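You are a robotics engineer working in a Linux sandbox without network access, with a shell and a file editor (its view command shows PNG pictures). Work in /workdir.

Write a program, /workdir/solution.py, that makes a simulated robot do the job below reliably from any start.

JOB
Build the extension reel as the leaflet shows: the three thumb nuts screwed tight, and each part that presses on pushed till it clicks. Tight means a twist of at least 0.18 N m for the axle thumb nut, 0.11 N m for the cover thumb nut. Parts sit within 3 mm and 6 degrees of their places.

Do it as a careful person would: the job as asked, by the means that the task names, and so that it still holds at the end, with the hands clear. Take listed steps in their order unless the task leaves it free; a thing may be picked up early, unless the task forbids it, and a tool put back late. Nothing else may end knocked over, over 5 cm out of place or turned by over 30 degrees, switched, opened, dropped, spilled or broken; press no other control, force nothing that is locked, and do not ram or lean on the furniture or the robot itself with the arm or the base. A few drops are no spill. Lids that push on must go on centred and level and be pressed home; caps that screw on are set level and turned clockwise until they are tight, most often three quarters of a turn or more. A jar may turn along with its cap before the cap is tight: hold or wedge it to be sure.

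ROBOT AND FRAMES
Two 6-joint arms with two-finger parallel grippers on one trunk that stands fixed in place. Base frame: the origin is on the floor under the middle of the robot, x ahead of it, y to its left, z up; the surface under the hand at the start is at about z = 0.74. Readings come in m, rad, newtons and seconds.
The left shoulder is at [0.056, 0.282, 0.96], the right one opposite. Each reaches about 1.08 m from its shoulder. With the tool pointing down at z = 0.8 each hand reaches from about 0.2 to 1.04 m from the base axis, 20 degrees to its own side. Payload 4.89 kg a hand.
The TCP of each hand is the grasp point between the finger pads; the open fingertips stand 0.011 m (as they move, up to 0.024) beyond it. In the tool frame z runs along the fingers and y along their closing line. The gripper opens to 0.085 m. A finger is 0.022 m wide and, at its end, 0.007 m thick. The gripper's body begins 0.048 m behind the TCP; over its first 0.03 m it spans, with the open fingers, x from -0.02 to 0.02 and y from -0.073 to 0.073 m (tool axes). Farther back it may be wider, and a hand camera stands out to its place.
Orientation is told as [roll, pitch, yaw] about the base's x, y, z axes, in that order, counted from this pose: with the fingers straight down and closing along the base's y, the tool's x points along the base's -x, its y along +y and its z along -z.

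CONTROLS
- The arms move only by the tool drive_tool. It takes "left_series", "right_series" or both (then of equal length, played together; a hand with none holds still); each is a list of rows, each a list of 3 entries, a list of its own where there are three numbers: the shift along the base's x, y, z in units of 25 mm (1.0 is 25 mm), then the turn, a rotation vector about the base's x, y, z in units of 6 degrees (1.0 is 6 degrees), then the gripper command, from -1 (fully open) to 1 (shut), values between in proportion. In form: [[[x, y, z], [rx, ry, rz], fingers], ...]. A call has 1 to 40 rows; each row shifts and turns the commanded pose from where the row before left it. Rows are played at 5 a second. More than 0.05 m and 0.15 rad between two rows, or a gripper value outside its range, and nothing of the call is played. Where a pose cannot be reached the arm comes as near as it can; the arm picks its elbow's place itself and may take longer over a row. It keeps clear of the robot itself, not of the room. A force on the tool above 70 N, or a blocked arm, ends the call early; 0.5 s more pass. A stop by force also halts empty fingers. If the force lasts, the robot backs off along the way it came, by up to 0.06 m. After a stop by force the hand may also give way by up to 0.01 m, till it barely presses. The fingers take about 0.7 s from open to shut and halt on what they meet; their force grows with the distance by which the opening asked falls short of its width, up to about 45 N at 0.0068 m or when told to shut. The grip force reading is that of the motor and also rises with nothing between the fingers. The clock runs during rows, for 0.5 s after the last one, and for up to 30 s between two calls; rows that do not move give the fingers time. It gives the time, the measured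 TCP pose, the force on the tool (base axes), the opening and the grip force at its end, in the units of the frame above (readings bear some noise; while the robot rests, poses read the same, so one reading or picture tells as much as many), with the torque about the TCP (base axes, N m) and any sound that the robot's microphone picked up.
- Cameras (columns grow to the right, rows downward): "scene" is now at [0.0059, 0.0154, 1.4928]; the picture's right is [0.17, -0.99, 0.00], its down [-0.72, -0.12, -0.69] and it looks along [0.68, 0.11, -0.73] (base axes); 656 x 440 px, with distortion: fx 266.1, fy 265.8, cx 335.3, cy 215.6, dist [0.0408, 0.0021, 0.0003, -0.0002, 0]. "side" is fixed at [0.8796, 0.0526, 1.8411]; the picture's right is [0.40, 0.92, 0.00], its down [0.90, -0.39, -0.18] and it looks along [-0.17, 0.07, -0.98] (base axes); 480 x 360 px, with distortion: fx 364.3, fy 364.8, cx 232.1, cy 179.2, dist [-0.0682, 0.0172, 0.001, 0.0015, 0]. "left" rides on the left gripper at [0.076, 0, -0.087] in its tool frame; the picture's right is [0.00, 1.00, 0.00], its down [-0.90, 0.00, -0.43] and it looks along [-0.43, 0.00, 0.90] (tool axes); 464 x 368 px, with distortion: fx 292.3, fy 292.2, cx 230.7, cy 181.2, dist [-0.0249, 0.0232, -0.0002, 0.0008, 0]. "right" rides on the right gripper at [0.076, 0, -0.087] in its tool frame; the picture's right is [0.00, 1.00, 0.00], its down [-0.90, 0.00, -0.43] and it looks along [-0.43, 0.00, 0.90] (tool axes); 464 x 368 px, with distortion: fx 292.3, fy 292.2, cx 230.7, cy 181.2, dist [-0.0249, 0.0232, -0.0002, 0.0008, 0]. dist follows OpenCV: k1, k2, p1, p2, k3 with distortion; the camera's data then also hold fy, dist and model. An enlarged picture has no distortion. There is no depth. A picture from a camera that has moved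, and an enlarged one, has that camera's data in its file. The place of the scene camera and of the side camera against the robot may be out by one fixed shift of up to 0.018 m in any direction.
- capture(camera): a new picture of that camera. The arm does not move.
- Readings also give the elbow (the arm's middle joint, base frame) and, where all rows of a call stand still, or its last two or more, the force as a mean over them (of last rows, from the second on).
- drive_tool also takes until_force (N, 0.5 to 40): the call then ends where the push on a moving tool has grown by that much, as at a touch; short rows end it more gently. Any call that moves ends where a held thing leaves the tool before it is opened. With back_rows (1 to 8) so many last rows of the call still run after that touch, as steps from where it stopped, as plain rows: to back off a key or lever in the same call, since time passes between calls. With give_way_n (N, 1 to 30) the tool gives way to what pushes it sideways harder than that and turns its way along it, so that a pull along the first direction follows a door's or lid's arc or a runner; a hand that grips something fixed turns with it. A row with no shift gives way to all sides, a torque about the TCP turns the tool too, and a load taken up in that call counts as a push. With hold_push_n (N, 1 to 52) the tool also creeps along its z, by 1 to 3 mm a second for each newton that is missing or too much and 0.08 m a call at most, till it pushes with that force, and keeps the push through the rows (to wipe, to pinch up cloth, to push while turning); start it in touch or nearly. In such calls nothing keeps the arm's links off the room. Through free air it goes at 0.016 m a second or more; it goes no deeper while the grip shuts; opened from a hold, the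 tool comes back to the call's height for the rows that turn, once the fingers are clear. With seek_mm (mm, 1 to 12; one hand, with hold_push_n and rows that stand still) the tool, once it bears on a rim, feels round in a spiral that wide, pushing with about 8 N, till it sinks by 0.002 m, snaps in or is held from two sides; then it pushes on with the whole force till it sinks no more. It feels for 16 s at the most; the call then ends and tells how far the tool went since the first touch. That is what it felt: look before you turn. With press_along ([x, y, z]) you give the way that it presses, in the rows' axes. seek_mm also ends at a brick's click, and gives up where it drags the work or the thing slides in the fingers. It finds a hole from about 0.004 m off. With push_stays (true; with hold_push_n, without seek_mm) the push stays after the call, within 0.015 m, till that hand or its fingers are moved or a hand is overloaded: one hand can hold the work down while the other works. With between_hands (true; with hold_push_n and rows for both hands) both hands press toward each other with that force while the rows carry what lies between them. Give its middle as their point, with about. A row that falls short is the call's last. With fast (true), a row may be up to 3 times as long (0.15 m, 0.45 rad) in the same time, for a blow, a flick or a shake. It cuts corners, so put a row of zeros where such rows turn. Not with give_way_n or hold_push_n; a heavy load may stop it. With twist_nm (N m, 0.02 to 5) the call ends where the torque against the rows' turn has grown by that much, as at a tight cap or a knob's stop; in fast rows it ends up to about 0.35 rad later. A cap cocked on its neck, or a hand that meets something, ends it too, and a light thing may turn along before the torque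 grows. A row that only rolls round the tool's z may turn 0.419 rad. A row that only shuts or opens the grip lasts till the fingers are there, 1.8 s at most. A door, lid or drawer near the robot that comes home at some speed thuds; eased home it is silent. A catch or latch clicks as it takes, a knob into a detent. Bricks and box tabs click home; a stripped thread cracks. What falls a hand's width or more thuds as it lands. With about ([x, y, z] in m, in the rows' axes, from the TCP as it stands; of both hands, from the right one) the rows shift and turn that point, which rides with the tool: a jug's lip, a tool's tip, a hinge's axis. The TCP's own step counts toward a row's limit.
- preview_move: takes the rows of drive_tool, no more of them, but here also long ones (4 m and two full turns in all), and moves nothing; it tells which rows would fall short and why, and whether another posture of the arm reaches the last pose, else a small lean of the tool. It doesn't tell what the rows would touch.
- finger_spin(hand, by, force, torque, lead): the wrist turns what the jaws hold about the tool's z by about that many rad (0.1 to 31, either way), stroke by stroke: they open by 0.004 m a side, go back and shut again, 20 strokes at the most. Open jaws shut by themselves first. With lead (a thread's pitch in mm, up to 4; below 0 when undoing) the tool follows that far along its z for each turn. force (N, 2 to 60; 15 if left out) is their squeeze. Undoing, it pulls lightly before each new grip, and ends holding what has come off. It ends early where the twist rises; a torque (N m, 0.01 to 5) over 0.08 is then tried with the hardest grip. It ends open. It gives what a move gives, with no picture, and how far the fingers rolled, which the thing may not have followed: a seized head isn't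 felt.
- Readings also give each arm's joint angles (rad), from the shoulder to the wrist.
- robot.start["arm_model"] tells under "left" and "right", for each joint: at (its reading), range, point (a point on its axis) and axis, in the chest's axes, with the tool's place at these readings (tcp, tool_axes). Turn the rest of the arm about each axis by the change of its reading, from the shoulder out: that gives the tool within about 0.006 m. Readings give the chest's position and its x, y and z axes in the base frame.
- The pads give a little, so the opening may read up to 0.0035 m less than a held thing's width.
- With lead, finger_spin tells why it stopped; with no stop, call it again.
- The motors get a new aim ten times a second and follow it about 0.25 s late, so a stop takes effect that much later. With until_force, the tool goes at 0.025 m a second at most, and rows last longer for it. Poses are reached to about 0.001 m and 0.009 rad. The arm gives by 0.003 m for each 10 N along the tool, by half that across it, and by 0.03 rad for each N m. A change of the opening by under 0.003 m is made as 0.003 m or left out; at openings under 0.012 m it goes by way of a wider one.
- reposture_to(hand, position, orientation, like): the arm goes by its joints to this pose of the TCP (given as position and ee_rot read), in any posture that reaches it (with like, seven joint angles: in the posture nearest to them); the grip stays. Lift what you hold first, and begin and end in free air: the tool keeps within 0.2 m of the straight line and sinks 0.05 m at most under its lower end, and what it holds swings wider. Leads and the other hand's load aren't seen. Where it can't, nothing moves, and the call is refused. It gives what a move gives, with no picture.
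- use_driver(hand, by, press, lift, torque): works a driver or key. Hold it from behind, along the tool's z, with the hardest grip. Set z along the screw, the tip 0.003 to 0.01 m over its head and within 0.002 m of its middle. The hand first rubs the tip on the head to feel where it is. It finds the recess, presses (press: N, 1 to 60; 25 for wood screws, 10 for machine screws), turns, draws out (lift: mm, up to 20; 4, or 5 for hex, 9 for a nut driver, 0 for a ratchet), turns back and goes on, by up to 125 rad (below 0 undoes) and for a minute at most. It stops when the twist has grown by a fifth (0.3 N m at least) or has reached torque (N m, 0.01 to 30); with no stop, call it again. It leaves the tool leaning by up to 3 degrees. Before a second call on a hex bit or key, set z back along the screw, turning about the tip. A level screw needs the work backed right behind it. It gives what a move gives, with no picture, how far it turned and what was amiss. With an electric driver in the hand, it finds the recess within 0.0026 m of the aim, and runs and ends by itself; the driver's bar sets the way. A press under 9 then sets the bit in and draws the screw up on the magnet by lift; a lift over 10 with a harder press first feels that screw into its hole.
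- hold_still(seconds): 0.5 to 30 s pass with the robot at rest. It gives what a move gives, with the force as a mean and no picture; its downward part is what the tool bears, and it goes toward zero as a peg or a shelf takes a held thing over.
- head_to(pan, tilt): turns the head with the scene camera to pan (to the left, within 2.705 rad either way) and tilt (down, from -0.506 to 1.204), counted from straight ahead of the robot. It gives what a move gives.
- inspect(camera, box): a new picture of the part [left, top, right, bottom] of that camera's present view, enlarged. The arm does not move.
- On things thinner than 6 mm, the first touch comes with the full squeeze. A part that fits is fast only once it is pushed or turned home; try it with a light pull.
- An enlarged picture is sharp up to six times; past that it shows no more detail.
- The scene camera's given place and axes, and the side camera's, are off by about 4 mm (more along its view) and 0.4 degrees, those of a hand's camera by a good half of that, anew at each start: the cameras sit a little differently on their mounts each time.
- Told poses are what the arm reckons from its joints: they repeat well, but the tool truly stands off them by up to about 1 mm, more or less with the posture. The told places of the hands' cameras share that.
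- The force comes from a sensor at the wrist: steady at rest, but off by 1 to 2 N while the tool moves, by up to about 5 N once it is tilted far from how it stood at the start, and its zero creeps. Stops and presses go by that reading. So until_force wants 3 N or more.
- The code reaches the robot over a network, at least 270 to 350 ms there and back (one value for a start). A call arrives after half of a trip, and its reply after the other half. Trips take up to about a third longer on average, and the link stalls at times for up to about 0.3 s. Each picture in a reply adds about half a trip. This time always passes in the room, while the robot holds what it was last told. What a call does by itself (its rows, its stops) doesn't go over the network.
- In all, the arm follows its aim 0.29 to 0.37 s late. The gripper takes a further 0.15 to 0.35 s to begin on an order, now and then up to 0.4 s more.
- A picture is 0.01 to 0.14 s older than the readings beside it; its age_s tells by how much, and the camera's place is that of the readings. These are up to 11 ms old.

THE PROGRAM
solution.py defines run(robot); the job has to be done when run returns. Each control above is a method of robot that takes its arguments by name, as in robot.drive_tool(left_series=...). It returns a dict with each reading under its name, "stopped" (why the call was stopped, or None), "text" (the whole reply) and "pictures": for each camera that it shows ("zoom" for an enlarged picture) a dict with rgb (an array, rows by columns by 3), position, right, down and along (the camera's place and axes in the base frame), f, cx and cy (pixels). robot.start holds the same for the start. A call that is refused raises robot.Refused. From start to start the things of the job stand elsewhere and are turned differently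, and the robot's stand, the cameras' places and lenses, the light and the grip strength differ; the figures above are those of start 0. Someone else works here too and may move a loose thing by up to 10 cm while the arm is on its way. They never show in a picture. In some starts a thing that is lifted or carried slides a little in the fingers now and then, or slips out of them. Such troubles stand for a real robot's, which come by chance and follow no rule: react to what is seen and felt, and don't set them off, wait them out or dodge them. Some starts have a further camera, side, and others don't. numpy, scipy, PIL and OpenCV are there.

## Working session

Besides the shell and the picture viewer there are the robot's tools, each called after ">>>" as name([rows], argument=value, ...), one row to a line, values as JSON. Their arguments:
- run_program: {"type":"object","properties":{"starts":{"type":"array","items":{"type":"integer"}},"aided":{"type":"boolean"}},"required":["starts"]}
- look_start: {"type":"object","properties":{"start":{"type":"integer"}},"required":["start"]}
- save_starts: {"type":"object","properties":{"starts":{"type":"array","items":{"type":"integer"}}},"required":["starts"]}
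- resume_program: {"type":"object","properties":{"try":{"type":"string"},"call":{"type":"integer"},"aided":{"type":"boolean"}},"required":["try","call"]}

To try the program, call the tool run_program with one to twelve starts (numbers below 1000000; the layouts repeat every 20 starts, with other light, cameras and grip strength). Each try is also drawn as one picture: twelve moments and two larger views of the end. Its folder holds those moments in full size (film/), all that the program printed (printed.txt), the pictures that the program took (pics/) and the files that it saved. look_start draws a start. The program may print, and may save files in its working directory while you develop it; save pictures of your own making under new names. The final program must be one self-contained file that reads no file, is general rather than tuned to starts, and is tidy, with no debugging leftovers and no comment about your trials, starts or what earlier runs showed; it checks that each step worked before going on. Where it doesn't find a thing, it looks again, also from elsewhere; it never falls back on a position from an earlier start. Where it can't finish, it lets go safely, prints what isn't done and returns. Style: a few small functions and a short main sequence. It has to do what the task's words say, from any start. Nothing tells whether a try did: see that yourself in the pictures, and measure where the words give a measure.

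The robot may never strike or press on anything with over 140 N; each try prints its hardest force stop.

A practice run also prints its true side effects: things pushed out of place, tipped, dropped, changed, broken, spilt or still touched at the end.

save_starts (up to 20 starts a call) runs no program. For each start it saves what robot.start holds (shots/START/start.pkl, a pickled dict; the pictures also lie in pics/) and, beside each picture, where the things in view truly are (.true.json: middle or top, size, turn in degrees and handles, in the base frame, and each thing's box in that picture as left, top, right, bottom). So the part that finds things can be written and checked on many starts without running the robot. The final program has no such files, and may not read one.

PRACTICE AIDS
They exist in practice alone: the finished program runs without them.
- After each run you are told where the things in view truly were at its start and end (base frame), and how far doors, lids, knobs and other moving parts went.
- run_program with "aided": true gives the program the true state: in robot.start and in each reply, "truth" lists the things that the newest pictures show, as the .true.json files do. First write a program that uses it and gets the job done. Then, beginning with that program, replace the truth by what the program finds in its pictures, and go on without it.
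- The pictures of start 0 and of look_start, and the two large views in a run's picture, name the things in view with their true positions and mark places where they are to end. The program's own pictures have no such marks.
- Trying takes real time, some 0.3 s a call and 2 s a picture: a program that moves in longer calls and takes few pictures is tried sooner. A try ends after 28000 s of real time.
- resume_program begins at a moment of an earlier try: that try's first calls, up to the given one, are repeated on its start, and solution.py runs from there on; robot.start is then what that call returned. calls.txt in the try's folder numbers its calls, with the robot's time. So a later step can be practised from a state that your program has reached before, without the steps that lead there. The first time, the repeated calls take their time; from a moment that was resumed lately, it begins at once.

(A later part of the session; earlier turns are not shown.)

```bash
cd /workdir; cat dev/p1_geom.py dev/p2_kin.py
```

```text
"""Builds the extension reel: finds each part by its edges, stands it up if it lies, and fits it."""
import itertools
from dataclasses import dataclass

import cv2
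import numpy as np
from scipy.spatial import ConvexHull

MM = 1e-3
X, Y, Z = np.eye(3)
DOWN = np.diag([-1.0, 1.0, -1.0])


# ---------------------------------------------------------------- poses

def unit(v):
    return np.asarray(v, float) / (np.linalg.norm(v) + 1e-12)


def turn(vector):
    return cv2.Rodrigues(np.asarray(vector, float))[0]


def turn_vector(rotation):
    return cv2.Rodrigues(np.ascontiguousarray(rotation))[0].ravel()


def turn_onto(a, b):
    """The least rotation that takes direction a to direction b."""
    axis = np.cross(a, b)
    if np.linalg.norm(axis) < 1e-9:
        return np.eye(3) if np.dot(a, b) > 0 else turn(np.pi * unit(np.cross(a, [0.6, 0.7, 0.4])))
    return turn(unit(axis) * np.arctan2(np.linalg.norm(axis), np.dot(a, b)))


def pose(place=(0, 0, 0), rotation=np.eye(3)):
    result = np.eye(4)
    result[:3, :3], result[:3, 3] = rotation, place
    return result


def inverse(p):
    return pose(-p[:3, :3].T @ p[:3, 3], p[:3, :3].T)


def moved(p, points):
    return np.asarray(points) @ p[:3, :3].T + p[:3, 3]


def shifted(p, by):
    return pose(p[:3, 3] + by, p[:3, :3])


def nudged(p, step):
    """Pose p after a shift (first three numbers) and a turn about its own origin (last three)."""
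    return pose(p[:3, 3] + step[:3], turn(step[3:6]) @ p[:3, :3])


def difference(a, b):
    """The step that nudges pose b into pose a."""
    return np.r_[a[:3, 3] - b[:3, 3], turn_vector(a[:3, :3] @ b[:3, :3].T)]


def tilt_of(p):
    return np.degrees(np.arccos(np.clip(p[2, 2], -1, 1)))


def yaw_of(p):
    return np.arctan2(p[1, 0] - p[0, 1], p[0, 0] + p[1, 1])


def levelled(p):
    return pose(p[:3, 3], turn(Z * yaw_of(p)))


# ---------------------------------------------------------------- shapes (given in mm)

def ring(radius, z, at=(0, 0)):
    angles = np.linspace(0, 2 * np.pi, 96 if radius > 25 else 48 if radius > 5 else 24, endpoint=False)
    radius *= 1 + (np.pi / len(angles)) ** 2 / 3
    return np.c_[at[0] + radius * np.cos(angles), at[1] + radius * np.sin(angles), np.full(len(angles), z)] * MM


def lathe(*profile, at=(0, 0)):
    return np.vstack([ring(radius, z, at) for radius, z in profile])


def rounded(radius, z, fillet):
    """The profile of a top edge at (radius, z) that is rounded off."""
    return [(radius - fillet * (1 - np.cos(a)), z - fillet * (1 - np.sin(a))) for a in np.linspace(0, np.pi / 2, 5)]


def oblong(length, width, z, at=(0, 0)):
    return np.array([(at[0] + a * length / 2, at[1] + b * width / 2, z)
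                     for a, b in ((1, 1), (-1, 1), (-1, -1), (1, -1))]) * MM


def block(length, width, foot, top, at=(0, 0), fillet=0.0, chamfer=0.0):
    corners = np.array(list(itertools.product((-1, 1), repeat=3)))
    ball = [unit(v) for v in itertools.product((0, 1), repeat=3) if any(v)]
    cuts = [fillet * (1 - v) for v in ball] if fillet else chamfer * (1 - np.eye(3)) if chamfer else [0]
    half = np.array([length, width, top - foot]) / 2
    return (np.vstack([corners * (half - cut) for cut in cuts]) + [*at, (foot + top) / 2]) * MM


def tube(inner, outer, foot, top):
    """A round wall, as convex pieces."""
    walls = np.stack([ring(radius, z) for radius in (inner, outer) for z in (foot, top)])
    return [walls[:, np.arange(k, k + 7, 3) % 96].reshape(-1, 3) for k in range(0, 96, 6)]


def on_side(line, x):
    """A flat line set upright on the face at x."""
    return np.c_[np.full(len(line), x * MM), line[:, 0] * np.sign(x), line[:, 1]]


def on_foot(line):
    return line[::-1]


def faces_of(points):
    planes = ConvexHull(points).equations
    return planes[np.unique(np.round(planes, 4), axis=0, return_index=True)[1]]


def crosses(faces, eye, points, slack=0.15 * MM):
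    """Whether the line of sight from the eye to each point passes through a convex solid."""
    start = faces[:, :3] @ eye + faces[:, 3] + slack
    slope = (points - eye) @ faces[:, :3].T + 1e-12
    hit = -start / slope
    enter = np.where(slope < 0, hit, 0).max(1)
    leave = np.where(slope > 0, hit, 1).min(1)
    return enter < leave


class Shape:
    """Convex solids whose outlines show, closed lines (holes, rims) that show from their open side,
    and further convex bulk that only takes up room."""

    def __init__(self, solids=(), lines=(), bulk=()):
        self.solids, self.lines, self.body = list(solids), list(lines), [*solids, *bulk]
        self.faces = [faces_of(solid) for solid in self.body]
        self.points = np.vstack([*solids, *lines])
        self.middle = (self.points.min(0) + self.points.max(0)) / 2
        self.radius = np.linalg.norm(self.points - self.middle, axis=1).max()

    def edges(self, eye, spacing):
        """Points on the edges that show from the eye (own frame), and the edges' directions there."""
        sight = turn_onto(unit(self.middle - eye), Z)
        found = []
        for index, solid in enumerate(self.solids):
            seen = (solid - eye) @ sight.T
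            outline = solid[cv2.convexHull((seen[:, :2] / seen[:, 2:]).astype(np.float32), returnPoints=False).ravel()]
            found.append((*along(outline, spacing), index))
        for line in self.lines:
            if np.cross(line[1] - line[0], line[2] - line[1]) @ (eye - line[0]) > 0:
                found.append((*along(line, spacing), -1))
        points, ways = (np.vstack([f[k] for f in found] + [np.zeros((0, 3))]) for k in (0, 1))
        owner = np.concatenate([np.full(len(f[0]), f[2]) for f in found] + [[]])
        shows = np.ones(len(points), bool)
        for index, faces in enumerate(self.faces):
            other = shows & (owner != index)
            shows[other] = ~crosses(faces, eye, points[other])
        return points[shows], ways[shows]


def along(loop, spacing):
    steps = np.roll(loop, -1, axis=0) - loop
    lengths = np.linalg.norm(steps, axis=1) + 1e-12
    ends = np.cumsum(lengths)
    count = max(4, int(ends[-1] / spacing))
    at = (np.arange(count) + 0.5) * ends[-1] / count
    index = np.searchsorted(ends, at)
    ways = steps[index] / lengths[index, None]
    return loop[index] + ways * (at - ends[index] + lengths[index])[:, None], ways


# ---------------------------------------------------------------- the arms' geometry

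PAN_AXIS = np.array([0.06, 0.42, 0.96])
UPPER_ARM, FOREARM, SIDESTEP, WRIST, HAND = 0.425, 0.392, 0.134, 0.100, 0.242
JOINT_LOW = np.array([-1.3, -0.9, 0.30, -0.9, 0.30, -2.95])
JOINT_HIGH = np.array([1.6, 1.6, 2.65, 4.0, 2.84, 2.95])
CAMERA = pose([0.0757, 0, -0.0863], turn(Y * -0.4451) @ turn(Z * np.pi / 2))
MIRROR = {"left": np.eye(4), "right": np.diag([1.0, -1.0, 1.0, 1.0])}


def posture(side, hands):
    """For a stack of hand poses: joint angles (NaN where out of reach), and points along the arm."""
    hands = MIRROR[side] @ np.reshape(hands, (-1, 4, 4)) @ MIRROR[side]
    fingers = hands[:, :3, 2]
    knuckle = hands[:, :3, 3] - HAND * fingers - PAN_AXIS
    with np.errstate(invalid="ignore"):
        pan = -np.arctan2(knuckle[:, 1], knuckle[:, 0]) - np.arcsin(SIDESTEP / np.hypot(*knuckle[:, :2].T))
        ahead, aside = np.c_[np.cos(pan), -np.sin(pan), 0 * pan], np.c_[np.sin(pan), np.cos(pan), 0 * pan]
        link = np.cross(fingers, aside)
        link /= np.linalg.norm(link, axis=1)[:, None]
        wrist = knuckle - WRIST * link
        out, up = (wrist * ahead).sum(1), wrist[:, 2]
        elbow = np.arccos((out ** 2 + up ** 2 - UPPER_ARM ** 2 - FOREARM ** 2) / (2 * UPPER_ARM * FOREARM))
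    lift = np.arctan2(out, up) - np.arctan2(FOREARM * np.sin(elbow), UPPER_ARM + FOREARM * np.cos(elbow))
    pitch = lift + elbow - np.arctan2(-link[:, 2], (link * ahead).sum(1))
    lean = np.arccos(-(fingers * aside).sum(1))
    roll = np.arctan2(-(hands[:, :3, 1] * link).sum(1), -(hands[:, :3, 0] * link).sum(1))
    angles = np.c_[pan, lift, elbow, pitch, lean, roll]
    angles[~((angles > JOINT_LOW) & (angles < JOINT_HIGH)).all(1)] = np.nan
    bend = UPPER_ARM * (np.sin(lift)[:, None] * ahead + np.cos(lift)[:, None] * Z)
    motor = wrist + SIDESTEP * aside
    bones = np.stack([bend, (bend + motor) / 2, motor, wrist, knuckle, knuckle + 0.07 * fingers], axis=1)
    return angles, (bones + PAN_AXIS) * MIRROR[side].diagonal()[:3]


def hand_rotation(side, angles):
    pan, lift, elbow, pitch, lean, roll = angles
    rotation = turn(-Z * pan) @ turn(Y * (lift + elbow - pitch)) @ turn(X * (lean - np.pi / 2)) @ turn(Z * roll) @ DOWN
    return MIRROR[side][:3, :3] @ rotation @ MIRROR[side][:3, :3]
```

```bash
cd /workdir; cat dev/p3_vision.py dev/p4_parts.py
```

```text
# ---------------------------------------------------------------- seeing

class View:
    """An undistorted picture, its camera, and the convex things that stand in its way."""

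    def __init__(self, picture, mount=np.eye(4)):
        u, _, v = np.linalg.svd(np.array([picture[key] for key in ("right", "down", "along")], float).T)
        self.told = pose(picture["position"], u @ v)
        self.camera = self.told @ mount
        self.f, self.centre = picture["f"], np.array([picture["cx"], picture["cy"]])
        self.image = cv2.GaussianBlur(picture["rgb"].astype(np.float32), (0, 0), 0.7)
        self.size = np.array(self.image.shape[1::-1])
        self.screens, self.slopes = [], {}

    def project(self, points):
        seen = moved(inverse(self.camera), points)
        return seen[..., :2] / seen[..., 2:] * self.f + self.centre

    def scale(self, point):
        """Pixels per metre at a point."""
        return self.f / moved(inverse(self.camera), point)[2]

    def shows(self, points):
        pixels = self.project(points)
        clear = ((pixels > 3) & (pixels < self.size - 4)).all(1)
        for faces in self.screens:
            clear[clear] = ~crosses(faces, self.camera[:3, 3], points[clear])
        return clear

    def outline(self, shape, p, gap=5):
        """The shape's visible edge points at pose p, about gap pixels apart: places, pixels and normals."""
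        points, ways = shape.edges(moved(inverse(p), self.camera[:3, 3]), gap / self.scale(moved(p, shape.middle)))
        points, ahead = moved(p, points), moved(p, points + ways * 1e-4)
        clear = self.shows(points)
        pixels = self.project(points[clear])
        normals = (self.project(ahead[clear]) - pixels)[:, ::-1] * [1, -1]
        return points[clear], pixels, normals / (np.linalg.norm(normals, axis=1)[:, None] + 1e-12)

    def directions(self, shrink):
        """The picture's edge directions as (cos, sin) of twice their angle, fading where edges are faint."""
        if shrink not in self.slopes:
            small = cv2.resize(np.sqrt(self.image + 4), None, fx=1 / shrink, fy=1 / shrink, interpolation=cv2.INTER_AREA)
            gy, gx = np.gradient(cv2.GaussianBlur(small, (0, 0), 0.6), axis=(0, 1))
            xx, yy, xy = (gx * gx).sum(2), (gy * gy).sum(2), (gx * gy).sum(2)
            field = np.dstack([xx - yy, 2 * xy]) / (xx + yy + 6 * np.median(xx + yy) + 0.004)[..., None]
            self.slopes[shrink] = cv2.GaussianBlur(field, (0, 0), 0.6)
        return self.slopes[shrink]

    def agreement(self, pixels, normals, shrink, reach=0):
        """How well the picture's edges follow these edge points, summed, for all shifts within reach."""
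        field = np.pad(self.directions(shrink), ((reach + 1,) * 2, (reach + 1,) * 2, (0, 0)))
        windows = np.lib.stride_tricks.sliding_window_view(field, (2 * reach + 1,) * 2, axis=(0, 1))
        column, row = np.round((pixels + 0.5) / shrink + 0.5).astype(int).T
        doubled = np.c_[normals[:, 0] ** 2 - normals[:, 1] ** 2, 2 * normals[:, 0] * normals[:, 1]]
        return np.tensordot(doubled.astype(np.float32), windows[row, column], 2)

    def nearest_edges(self, pixels, normals, reach):
        """How far the picture's edge lies from each point along its normal, and how distinct it is."""
        offsets = np.arange(-reach - 2, reach + 2.1, 0.5)
        profile = 0
        for aside in (-2.4, -1.2, 0, 1.2, 2.4):
            at = (pixels + aside * normals[:, ::-1] * [1, -1])[:, None] + offsets[:, None] * normals[:, None]
            profile += cv2.remap(self.image, at.astype(np.float32), None, cv2.INTER_LINEAR, None, cv2.BORDER_REPLICATE) / 5
        slope = np.linalg.norm(profile[:, 4:] - profile[:, :-4], axis=2)
        before, here, after, offsets = slope[:, :-2], slope[:, 1:-1], slope[:, 2:], offsets[3:-3]
        merit = (here >= before) * (here > after) * np.sqrt(here) * np.exp(-0.8 * (offsets / reach) ** 2)
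        best = np.arange(len(pixels)), merit.argmax(1)
        a, b, c, found = before[best], here[best], after[best], merit[best] > 0
        return offsets[best[1]] + found * 0.25 * (a - c) / np.minimum(a - 2 * b + c, -1e-6), found * b / (b + 6)


def edge_equations(shape, p, view, reach, snap):
    """Linear equations for a step of the pose (6 columns) and of the camera on its mount (6 more)."""
    points, pixels, normals = view.outline(shape, p)
    if len(points) < 4:
        return np.zeros((0, 12)), np.zeros(0), np.zeros(0)
    scale, jump = view.scale(points.mean(0)), np.zeros(2)
    if snap:
        cells = int(snap * scale / 2) + 1
        votes = view.agreement(pixels, normals, 2, cells)
        jump = 2.0 * (np.array(np.unravel_index(votes.argmax(), votes.shape))[::-1] - cells)
    span = max(2, round(reach * scale))
    offsets, weights = view.nearest_edges(pixels + jump, normals, span)
    seen = moved(inverse(view.camera), points)
    local = np.c_[normals, -(normals * seen[:, :2]).sum(1) / seen[:, 2]] * view.f / seen[:, 2:]
    pull = local @ view.camera[:3, :3].T
    rows = np.c_[pull, np.cross(points - p[:3, 3], pull), -local, -np.cross(seen, local)]
    return rows / span, (offsets + normals @ jump) / span, weights


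def refine(shape, p, views, freedom, reaches=(2, 1.2, 0.7, 0.4, 0.25), snap=0.0, calibrate=False):
    """Moves pose p till the shape's edges lie on the pictures' edges; freedom is the covariance of p.

    With calibrate, the views' camera is also moved on its mount."""
    start, stiffness = p, np.zeros((12, 12))
    stiffness[:6, :6] = np.linalg.inv(freedom)
    stiffness[6:, 6:] = np.diag(1 / np.repeat([0.003, 0.006], 3) ** 2 if calibrate else np.full(6, 1e16))
    for index, reach in enumerate(reaches):
        blocks = [edge_equations(shape, p, view, reach * MM, snap * (index == 0)) for view in views]
        rows, offsets, weights = (np.concatenate(column) for column in zip(*blocks))
        mount = difference(inverse(views[0].told) @ views[0].camera, np.eye(4))
        back, step, trust = np.r_[difference(start, p), -mount * calibrate], np.zeros(12), weights
        for _ in range(5):
            step = np.linalg.solve(rows.T @ (rows * trust[:, None]) + stiffness, rows.T @ (trust * offsets) + stiffness @ back)
            trust = weights / (1 + ((offsets - rows @ step) / 0.25) ** 2)
        p = nudged(p, step)
        for view in views if calibrate else ():
            view.camera = view.camera @ nudged(np.eye(4), step[6:])
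    return p


def freedom(shift, angle, axes=np.eye(3)):
    """A pose's covariance from its spread along (mm) and about (degrees) three axes."""
    spread = np.r_[np.ones(3) * shift * MM, np.radians(np.ones(3) * angle)]
    frame = np.kron(np.eye(2), axes)
    return frame @ np.diag(spread ** 2) @ frame.T


def support(shape, p, views):
    """The share of the shape's edges that the pictures bear out, and a score that also grows with their length."""
    votes, count = 0.0, 0
    for view in views:
        _, pixels, normals = view.outline(shape, p, 3)
        votes, count = votes + view.agreement(pixels, normals, 2).sum(), count + len(pixels)
    return votes / (count + 10), votes - 0.25 * count


def guesses(shape, rotations, middle, views, across, heights):
    """For each rotation, the place of the shape's middle that suits the pictures best; the best come first."""
    cell = max(shape.radius / 20, across / 40)
    steps = np.arange(-across, across + cell / 2, cell)
    shifts = np.stack(np.meshgrid(steps, steps, np.arange(-heights, heights + cell / 2, cell)), -1).reshape(-1, 3)
    layouts = []
    for view in views:
        shrink = max(1, round(cell * view.scale(middle)))
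        cells = np.round((view.project(middle + shifts) - view.project(middle)) / shrink).astype(int)
        layouts.append((view, shrink, np.abs(cells).max(), cells))
    found = []
    for rotation in rotations:
        p, total = pose(middle - rotation @ shape.middle, rotation), 0
        for view, shrink, reach, cells in layouts:
            _, pixels, normals = view.outline(shape, p, 2.5 * shrink)
            total += view.agreement(pixels, normals, shrink, reach)[cells[:, 1] + reach, cells[:, 0] + reach] - 0.15 * len(pixels)
        found.append((total.max(), shifted(p, shifts[total.argmax()])))
    return [p for _, p in sorted(found, key=lambda entry: -entry[0])]


# ---------------------------------------------------------------- the kit
# A part's frame sits in the middle of its foot, with z up, x toward the handle and y to the left, as built.

STUDS = ((56, 0), (-56, 0))
SHAPES = {
    "shell": Shape(
        [lathe((8, 8), (8, 34.5), (7, 35.5)), lathe((3.95, 35.5), (3.95, 49.7), (3, 51))],
        [ring(3, 51), ring(92.8, 52.2), ring(88.6, 52.2), oblong(12.7, 22.7, 21.1, (-104.5, 0)),
         oblong(9.7, 9.7, 22.9, (124, 45)), oblong(9.7, 9.7, 22.9, (124, -45))],
        [*tube(88.8, 92.8, 0, 52.2), lathe((90, 0), (90, 8)), block(23.4, 33.4, 0, 21.1, (-104.5, 0)),
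         block(50, 20, 0, 22.9, (111, 45)), block(50, 20, 0, 22.9, (111, -45))]),
    "bearing bush": Shape(
        [lathe((19, 0), (19, 2.5)), lathe((13, 2.5), (13, 24.5)), lathe((12.3, 24.5), (12.3, 25.9), (11.5, 26.7))],
        [ring(8.4, 26.7), on_foot(ring(8.4, 0))]),
    "reel drum": Shape(
        [lathe((85, 0), (85, 2.4)), lathe((17.5, 2.4), (17.5, 22.4)),
         *[lathe((2.47, 40.9), (2.47, 55.6), (1.5, 57), at=at) for at in STUDS]],
        [ring(57.4, 40.9), ring(53.85, 40.9), ring(13.5, 22.4), *[ring(1.5, 57, at) for at in STUDS]],
        tube(53.9, 57.4, 2.4, 40.9)),
    "axle washer": Shape([lathe((15.5, 0), (15.5, 1.8))], [ring(4.3, 1.8), on_foot(ring(4.3, 0))]),
    "axle thumb nut": Shape(
        [lathe((12.5, 0), (12.5, 4)), lathe((15.3, 4), (15.3, 12.2), (14.1, 14))],
        [ring(4.3, 14), on_foot(ring(4.3, 0)), on_foot(ring(12.5, 0))]),
    "carrying handle": Shape(
        [block(20, 114, 15, 35, fillet=3.5), block(9, 9, 0, 15, (0, 45)), block(9, 9, 0, 15, (0, -45))]),
    "lead guide": Shape(
        [block(12, 22, 0, 40, chamfer=1.4)], [on_side(ring(4.7, 0, (0, 27)), x) for x in (6, -6)]),
    "drum cover": Shape(
        [lathe((93.6, 0), (93.6, 3), (92.1, 4.5)), lathe((4, 4.5), (4, 20.2), (3, 21), at=(0, -70)),
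         block(54.2, 54.2, 4.5, 20, chamfer=0.8), block(22.6, 26.7, 4.5, 14, (0, 66.2), chamfer=0.8)],
        [*[ring(3.15, 4.5, at) for at in STUDS], oblong(46.7, 46.7, 20), oblong(16.7, 20.7, 14, (0, 66.2)),
         ring(3, 21, (0, -70))]),
    "cover thumb nut": Shape(
        [lathe((8, 0), (8, 4.3)), lathe((9.93, 4.3), (9.93, 21.5), (9.03, 24))],
        [ring(2.82, 24), ring(9.03, 24), on_foot(ring(2.82, 0)), on_foot(ring(8, 0))]),
    "thermal cutout": Shape([block(16, 20, 0, 22, fillet=1.5), lathe((3, 22), (3, 28), (2, 29))]),
    "reset button": Shape([lathe((7, 0), *rounded(7, 12.4, 2))], [on_foot(ring(3.3, 0))]),
    "crank grip": Shape(
        [lathe((9.5, 0), (9.5, 17)), lathe((9.5, 17), (11, 20.5), *rounded(11, 30.5, 3.8))], [on_foot(ring(4.3, 0))]),
    "socket module": Shape(
        [block(46, 46, 0, 28, chamfer=1.3)],
        [oblong(8.7, 4.7, 28, (11.1, 0)), oblong(4.7, 7.1, 28, (-11.1, 11.1)), oblong(4.7, 7.1, 28, (-11.1, -11.1))]),
    "board": Shape(
        [block(300, 800, -12, 0), block(26, 62, 0, 18, (-110, -320)), block(46, 8, 0, 8, (35, 357))], [],
        [block(1200, 100, -12, 900, (0, -730)), block(250, 300, -12, 60, (375, 510)), block(250, 300, -12, 60, (375, -530))]),
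    "leaflet": Shape(
        [], [np.array([(0, 210, 4), (0, -210, 4), (150, -210, 264), (150, 210, 264)]) * MM],
        [block(195 - x, 420, 0, (x + 10) * 1.76, (97.5 + x / 2, 0)) for x in range(0, 150, 10)]),
}
FACES = {"up": np.eye(3), "broad": turn(Y * np.pi / 2), "narrow": turn(X * np.pi / 2), "down": turn(Y * np.pi)}


def resting_rotations(name):
    """The ways in which a loose part may stand, lie or lean."""
    yaws = [turn(Z * angle) for angle in np.radians(np.arange(0, 360, 15))]
    if name in ("reel drum", "drum cover", "shell"):
        return [turn(Z * angle) for angle in np.radians(np.arange(0, 360, 5))]
    if name in ("carrying handle", "lead guide", "thermal cutout", "socket module"):
        leans = [np.eye(3), *[turn(0.33 * way) for way in (X, -X, Y, -Y)]]
        return [yaw @ lean @ face for yaw in yaws for face in FACES.values() for lean in leans]
    return [FACES["up"], FACES["down"], *[yaw @ turn(Y * tilt) for yaw in yaws for tilt in np.radians(np.arange(18, 170, 18))]]
```

```bash
cd /workdir; cat dev/p5_world.py dev/p6_arm.py dev/rec.py dev/collect.py dev/core.py
```

```text
# ---------------------------------------------------------------- the room to move in

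CELL, CORNER = 2 * MM, np.array([-0.2, -1.2])
BOARD_THICKNESS = 12 * MM


def fingertip(width):
    """How far the fingertips stand beyond the TCP at an opening."""
    return np.sqrt(0.05715 ** 2 - (width / 2 - 0.006) ** 2) - 0.033


def gripper_boxes(width):
    """The gripper as boxes in the tool frame: pads, their backs and their links first, then the body and camera."""
    half, tip = width / 2 / MM, fingertip(width) / MM
    fingers = [(22, 7, tip - 38, tip, half + 3.5), (16, 7, tip - 38, tip - 6, half + 10), (28, 32, tip - 58, tip - 38, half + 14)]
    return [*[block(*box, (0, side * y)) for *box, y in fingers for side in (1, -1)],
            block(40, 146, -100, -62), block(40, 40, -100, -48), block(93, 80, -150, -80, (-6.5, 0)),
            block(40, 32, -115, -80, (82, 0))]


def skin(points, gap):
    """Points on the surface of the box that bounds these."""
    axes = [np.linspace(a, b, int(np.ceil((b - a) / gap)) + 1) for a, b in zip(points.min(0), points.max(0))]
    grid = np.stack(np.meshgrid(*axes), -1).reshape(-1, 3)
    return grid[((grid == grid.min(0)) | (grid == grid.max(0))).any(1)]


class Terrain:
    """The heights of all that stands on the table."""

    def __init__(self, places, without=()):
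        self.table = places["board"][2, 3] - BOARD_THICKNESS
        self.heights = np.full((1200, 850), self.table, np.float32)
        bodies = [moved(p, solid) for name, p in places.items() if name not in without for solid in shape_of(name).body]
        for solid in sorted(bodies, key=lambda points: points[:, 2].max()):
            outline = cv2.convexHull(np.round((solid[:, :2] - CORNER) / CELL * 16).astype(np.int32))
            cv2.fillConvexPoly(self.heights, outline, float(solid[:, 2].max()), shift=4)
        self.widened = {0: self.heights}

    def height(self, points, margin=0):
        """The greatest height within a margin (in cells) of each point."""
        if margin not in self.widened:
            self.widened[margin] = cv2.dilate(self.heights, np.ones((2 * margin + 1,) * 2))
        column, row = np.moveaxis(np.round(np.nan_to_num(points[..., :2] - CORNER) / CELL).astype(int), -1, 0)
        return self.widened[margin][row.clip(0, 1199), column.clip(0, 849)]

    def gap(self, poses, points, margin):
        """For each pose, the least height of these points over the terrain."""
        placed = points @ poses[:, :3, :3].transpose(0, 2, 1) + poses[:, None, :3, 3]
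        return (placed[..., 2] - self.height(placed, margin)).min(1)

    def clearance(self, side, hands, width, margin=1):
        """For each hand pose, the gripper's least height over the terrain; -1 where the arm cannot be there."""
        hands = np.reshape(hands, (-1, 4, 4))
        angles, bones = posture(side, hands)
        fits = ~np.isnan(angles).any(1) & (bones[..., 2] - 0.065 > self.height(bones, 42)).all(1)
        boxes, result = gripper_boxes(width), np.full(len(hands), -1.0)
        fingers = np.vstack([skin(box, 6 * MM) for box in boxes[:4]])
        body = np.vstack([skin(box, 18 * MM) for box in boxes[4:]])
        result[fits] = np.minimum(self.gap(hands[fits], fingers, margin), self.gap(hands[fits], body, margin + 4) - 3 * MM)
        return result

    def in_sight(self, eyes, target):
        rays = target + (eyes - target)[:, None] * np.linspace(0.04, 1, 60)[:, None]
        return (rays[..., 2] > self.height(rays)).all(1)


def shape_of(name):
    return SHAPES[name.rstrip(" 12")]


# ---------------------------------------------------------------- one arm

OPEN = 0.085
REST = np.zeros(6)


class Trouble(Exception):
    """A step did not work out."""


class Arm:
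    def __init__(self, robot, side):
        self.robot, self.side, self.reading = robot, side, robot.start
        self.opening = OPEN
        self.mount = np.eye(4)
        self.skew = np.zeros(6)
        self.load = np.zeros((0, 3))
        picture = robot.start["pictures"][side]
        self.lens = picture["f"], np.array([picture["cx"], picture["cy"]]), np.array(picture["rgb"].shape[1::-1])

    def read(self, name):
        return np.array(self.reading[f"{self.side}_{name}"])

    @property
    def hand(self):
        """The TCP's pose, in the frame in which the hand's camera is told."""
        roll, pitch, yaw = self.read("ee_rot")
        return nudged(pose(self.read("position"), turn(Z * yaw) @ turn(Y * pitch) @ turn(X * roll) @ DOWN), self.skew)

    def play(self, steps, **options):
        """Plays steps (shift and turn in the base frame); returns why they were stopped, if they were."""
        grip = float(np.clip(1 - 2 * self.opening / OPEN, -1, 1))
        rows = [[(step[:3] / 0.025).tolist(), (step[3:] / np.radians(6)).tolist(), grip] for step in steps]
        for first in range(0, len(rows), 40):
            self.reading = self.robot.drive_tool(**{f"{self.side}_series": rows[first:first + 40]}, **options)
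            if self.reading["stopped"]:
                break
        return self.reading["stopped"]

    def way(self, start, goal, stride):
        """Poses on the straight line from start to goal, turning as the joints would."""
        first, last = posture(self.side, [start, goal])[0]
        swing = np.linalg.norm(difference(goal, start)[3:])
        by_joints = not np.isnan(first + last).any() and np.abs(last - first).max() > 0.3
        if by_joints:
            swing = max(np.linalg.norm(turn_vector(hand_rotation(self.side, first + (last - first) * (t + 0.1))
                                                   @ hand_rotation(self.side, first + (last - first) * t).T))
                        for t in (0, 0.3, 0.6, 0.9)) * 10
        count = int(max(np.linalg.norm(goal[:3, 3] - start[:3, 3]) / stride, swing / 0.135)) + 1
        poses = [nudged(start, difference(goal, start) * k / count) for k in range(1, count)]
        for k, p in enumerate(poses if by_joints else (), 1):
            p[:3, :3] = hand_rotation(self.side, first + (last - first) * k / count)
        return [*poses, goal]

    def move(self, *goals, stride=0.045, **options):
        """Goes straight through the goals."""
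        poses = [self.hand]
        for goal in goals:
            poses += [*self.way(poses[-1], goal, stride), goal]
        return self.play([difference(b, a) for a, b in zip(poses, poses[1:])], **options)

    def room(self, terrain, hands):
        """The clearance that gripper and load have in passing through these poses."""
        hands = np.reshape(hands, (-1, 4, 4))
        gaps = terrain.clearance(self.side, hands, float(self.read("grip_width")), 4)
        return np.minimum(gaps, terrain.gap(hands, self.load, 4)) if len(self.load) else gaps

    def travel(self, terrain, goal):
        """Goes to the goal over all that stands in between."""
        start = self.hand
        needed = min(0.025, self.room(terrain, [start, goal]).min() - 2 * MM)
        for lift, pull in sorted(itertools.product((0, 0.03, 0.06, 0.1, 0.16), (0, 0.04, 0.1, 0.2)), key=sum):
            level = max(start[2, 3], goal[2, 3]) + lift
            stops = [shifted(p, [-pull, 0, level - p[2, 3]]) for p in (start, goal)] if lift or pull else []
            poses = [p for a, b in zip([start, *stops], [*stops, goal]) for p in self.way(a, b, 0.01)]
            if self.room(terrain, poses).min() >= max(needed, -0.5):
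                stopped = self.move(*stops, goal)
                if stopped:
                    raise Trouble(f"the {self.side} arm was {stopped}")
                return
        raise Trouble(f"the {self.side} arm found no free way")

    def fingers(self, opening):
        self.opening = min(opening, OPEN)
        self.play([REST])

    def look(self, target, radius):
        """A picture of what lies within the radius of the target."""
        f, centre, size = self.lens
        seen = moved(inverse(self.hand @ CAMERA @ self.mount), target)
        half = np.minimum(max(f * radius / seen[2], size[1] / 12) * size / size[1], size / 2)
        middle = np.clip(seen[:2] / seen[2] * f + centre, half, size - half)
        box = np.round(np.r_[middle - half, middle + half]).astype(int).tolist()
        view = View(self.robot.inspect(camera=self.side, box=box)["pictures"]["zoom"], self.mount)
        view.hand = view.told @ inverse(CAMERA)
        self.skew = self.skew + difference(view.hand, self.hand)
        view.screens = [faces_of(moved(view.hand, box)) for box in gripper_boxes(float(self.read("grip_width")))[:6]]
        return view

    def vantages(self, terrain, target, distance, count):
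        """Reachable hand poses that look at the target from different sides, a steep one first."""
        options = []
        for yaw, pitch in itertools.product(np.radians(np.arange(-150, 151, 30)), (0.25, 0, -0.3)):
            axes = turn(Z * yaw) @ turn(Y * pitch) @ DOWN @ CAMERA[:3, :3]
            options.append(pose(target - distance * axes @ unit([0, -0.12, 1]), axes) @ inverse(CAMERA))
        options = np.array(options)
        eyes = (options @ CAMERA)[:, :3, 3]
        usable = self.room(terrain, options) > 0.02
        cost = np.where(usable, 0.0, np.inf) + 2 * ~terrain.in_sight(eyes, target)
        cost += 0.2 * np.abs(np.nan_to_num(posture(self.side, options)[0][:, 5]))
        rays, chosen = (eyes - target) / distance, []
        for _ in range(count):
            apart = np.arccos((rays @ rays[chosen].T).clip(-1, 1)).min(1) if chosen else rays[:, 2]
            chosen.append(np.argmin(cost - 2.5 * apart.clip(0, 0.85 if chosen else 1)))
        if not usable.any():
            raise Trouble(f"the {self.side} arm cannot look at {np.round(target, 2)}")
        return options[chosen]

    def survey(self, terrain, target, radius, count=2):
        """Pictures of the target from several sides."""
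        views = []
        for vantage in self.vantages(terrain, target, 0.19 + radius, count):
            self.travel(terrain, vantage)
            views.append(self.look(target, radius))
        return views


import pickle, time
class Rec:
    """dev: keeps every zoom picture with a tag"""
    def __init__(s,robot): s._r=robot; s.log=[]; s.tag=None; s.start=robot.start; s.last=None
    def __getattr__(s,n):
        f=getattr(s._r,n)
        if n!='inspect': return f
        def g(**k):
            r=f(**k); p=dict(r['pictures']['zoom']); p['png']=cv2.imencode('.png',p.pop('rgb'))[1]; s.log.append(dict(tag=s.tag,side=k['camera'],pic=p)); return r
        return g
def run(robot):
    robot=Rec(robot); T=robot.start['truth']; rng=np.random.default_rng(1); t0=time.time()
    arms=dict(left=Arm(robot,'left'),right=Arm(robot,'right'))
    b=np.array([t for t in T if 'board' in t['name']][0]['centre'])*[1,1,0]+[0,0,.752]
    places={'board':pose(b),'shell':pose(b+[-.005,0,0]),'leaflet':pose(b+[.176,.04,-.012])}
    park={'left':pose([0.45,0.5,1.05],DOWN),'right':pose([0.42,-0.33,1.05],DOWN)}
    ter=Terrain(places)
    for s in arms: arms[s].move(park[s])
    robot.tag='scene'; robot.inspect(camera='scene',box=[128,60,528,330])
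    for s,a in arms.items():
        sg=1 if s=='left' else -1
        robot.tag='cal'; ax=b+[-.005,0,.035]
        for k,v in enumerate(a.vantages(ter,ax,0.2,5)):
            a.travel(ter,v); a.look(ax,0.025); a.look(ax,0.15)
        robot.tag='survey'
        for x,y in((-.1,.2),(.1,.2),(.1,.44),(-.1,.44)):
            t=b+[x,sg*y,0]; v=a.vantages(ter,t,0.38,1)[0]; a.travel(ter,v); a.look(t,1)
        for t in sorted(T,key=lambda t:t['centre'][0]):
            n=t['name']; c=np.array(t['centre'])
            if n in('reel parts board','reel leaflet','reel shell') or (c[1]-b[1])*sg<0: continue
            c=np.r_[c[:2]+rng.normal(0,.004,2),.762]; robot.tag=(n,tuple(t['centre']),tuple(c))
            try: a.survey(ter,c,SHAPES[n].radius+0.018,3)
            except Trouble as e: print(n,e)
        a.travel(ter,park[s])
    pickle.dump((robot.log,T),open('log.pkl','wb')); print('real',time.time()-t0)
import pickle,sys,time
exec(''.join(open(f'/workdir/dev/{n}.py').read() for n in ('p1_geom','p2_kin','p3_vision')))
np.set_printoptions(precision=3,suppress=True,linewidth=200)
```

```bash
cd /workdir; cat dev/ortho.py; cat runs/006_start20/printed.txt; ls runs/006_start20/pics | wc -l; head -20 runs/006_start20/calls.txt; tail -3 runs/006_start20/calls.txt; df -h /workdir; du -sh runs/*
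```

```text
import pickle,numpy as np,cv2,json,glob
def truth(s):
    seen={}
    for f in sorted(glob.glob(f'shots/{s}/pics/*.true.json')):
        for t in json.load(open(f))['things']: seen[(t['name'],tuple(t['centre']))]=t
    return list(seen.values())
if __name__=='__main__':
  acc=[]
  for s in range(20):
    d=pickle.load(open(f'shots/{s}/start.pkl','rb')); b=[t for t in truth(s) if 'board' in t['name']][0]['centre']
    p=d['pictures']['scene']
    xs,ys=np.meshgrid(np.arange(0.6,-0.4,-0.002),np.arange(1.0,-1.0,-0.002),indexing='ij')
    P=np.stack([xs+b[0],ys+b[1],0*xs+0.74],-1)-p['position']; z=P@p['along']; x=P@p['right']/z; y=P@p['down']/z
    r2=x*x+y*y; k=1+p['dist'][0]*r2+p['dist'][1]*r2*r2
    im=cv2.remap(p['rgb'],(x*k*p['f']+p['cx']).astype('f4'),(y*k*p['fy']+p['cy']).astype('f4'),cv2.INTER_LINEAR); acc.append(im)
  m=np.median(acc,0); m=(255*(m/255)**0.6).astype(np.uint8)
  for i in range(0,1000,50): cv2.line(m,(i,0),(i,500),(255,255,255) if i==500 else (120,120,160),1); cv2.putText(m,'%.1f'%(1-i*0.002),(i+2,495),0,0.35,(255,255,0))
  for i in range(0,500,50): cv2.line(m,(0,i),(1000,i),(255,255,255) if i==300 else (120,120,160),1); cv2.putText(m,'%.1f'%(0.6-i*0.002),(2,i+12),0,0.35,(255,255,0))
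  cv2.imwrite('m.png',m[:,:,::-1])
real 174.82312321662903
144
1 2.3 s drive_tool
2 4.4 s drive_tool
3 4.8 s inspect
4 8.6 s drive_tool
5 9.0 s inspect
6 9.5 s inspect
7 13.5 s drive_tool
8 13.8 s inspect
9 14.4 s inspect
10 21.6 s drive_tool
11 21.9 s inspect
12 22.5 s inspect
13 28.1 s drive_tool
14 28.4 s inspect
15 28.9 s inspect
16 31.9 s drive_tool
17 32.3 s inspect
18 32.8 s inspect
19 36.0 s drive_tool
20 36.4 s inspect
127 227.0 s drive_tool
128 227.4 s inspect
129 232.0 s drive_tool
Filesystem      Size  Used Avail Use% Mounted on
/dev/vda        252G  1.7G   80G   3% /
11M	runs/002_start0
9.6M	runs/003_start0
64M	runs/004_start0
102M	runs/005_start12
34M	runs/006_start20
30M	runs/006_start26
```

View /workdir/runs/006_start20/film.png

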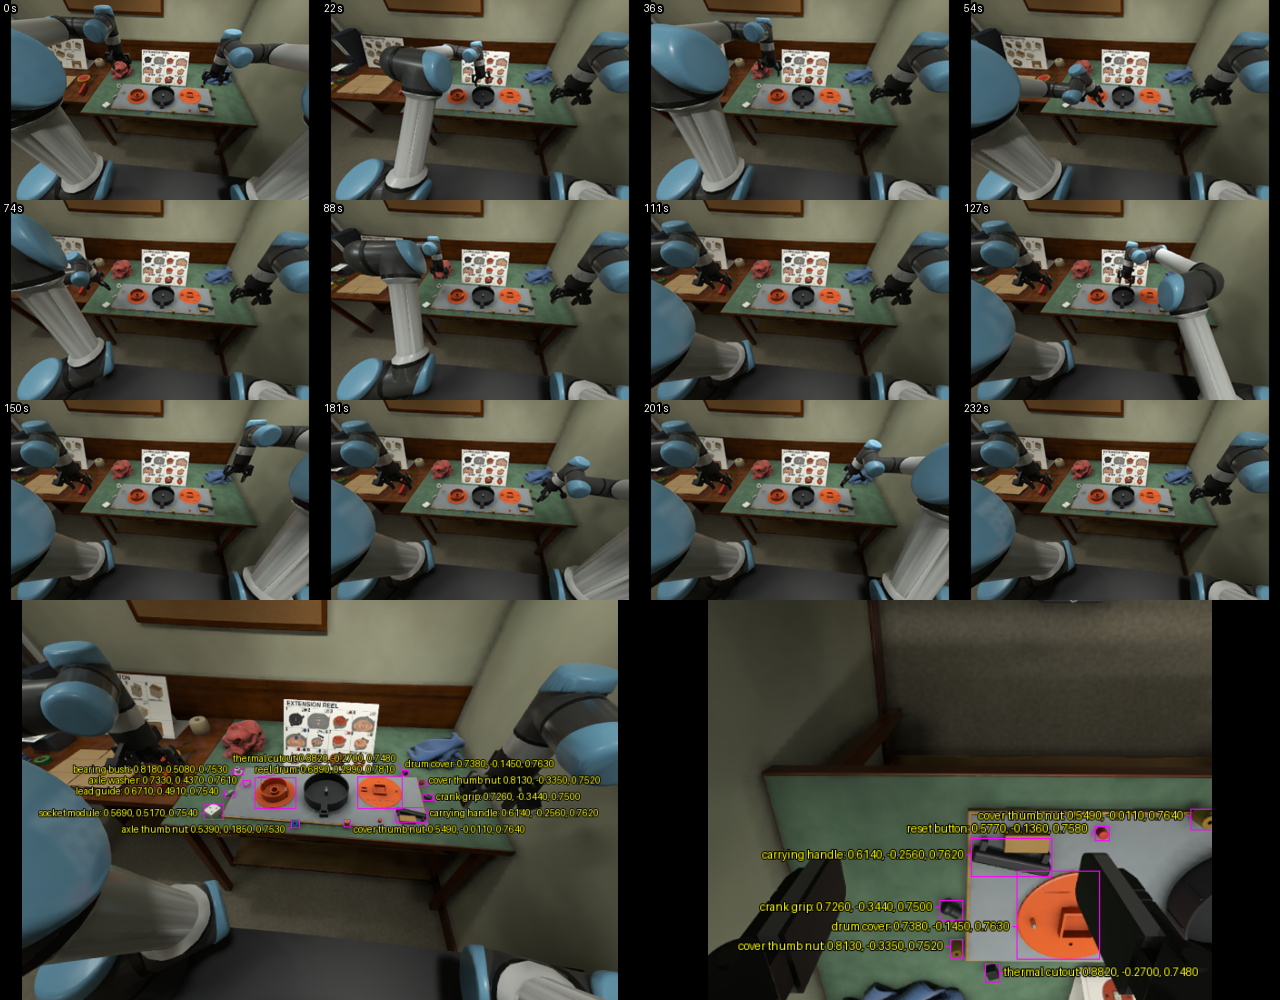

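```bash
cd /workdir; cat > dev/show.py <<'E'
import pickle,sys,cv2,numpy as np
def sheet(ims,cols,path,scale=1):
    h=max(i.shape[0] for i in ims); w=max(i.shape[1] for i in ims)
    rows=-(-len(ims)//cols); S=np.zeros((rows*h,cols*w,3),np.uint8)
    for k,i in enumerate(ims): S[k//cols*h:k//cols*h+i.shape[0],k%cols*w:k%cols*w+i.shape[1]]=i
    if scale!=1: S=cv2.resize(S,None,fx=scale,fy=scale,interpolation=cv2.INTER_AREA)
    cv2.imwrite(path,S[:,:,::-1])
if __name__=='__main__':
    log,T=pickle.load(open(sys.argv[1]+'/log.pkl','rb'))
    ims=[cv2.imdecode(l['pic']['png'],1) for l in log if l['tag'] in sys.argv[2].split(',')]
    print([i.shape for i in ims]); sheet(ims,3,'a.png',float(sys.argv[3]))
E
python3 dev/show.py runs/006_start26 scene,survey 0.8
```

```text
[(444, 656, 3), (374, 464, 3), (374, 464, 3), (374, 464, 3), (374, 464, 3), (374, 464, 3), (374, 464, 3), (374, 464, 3), (374, 464, 3)]
```

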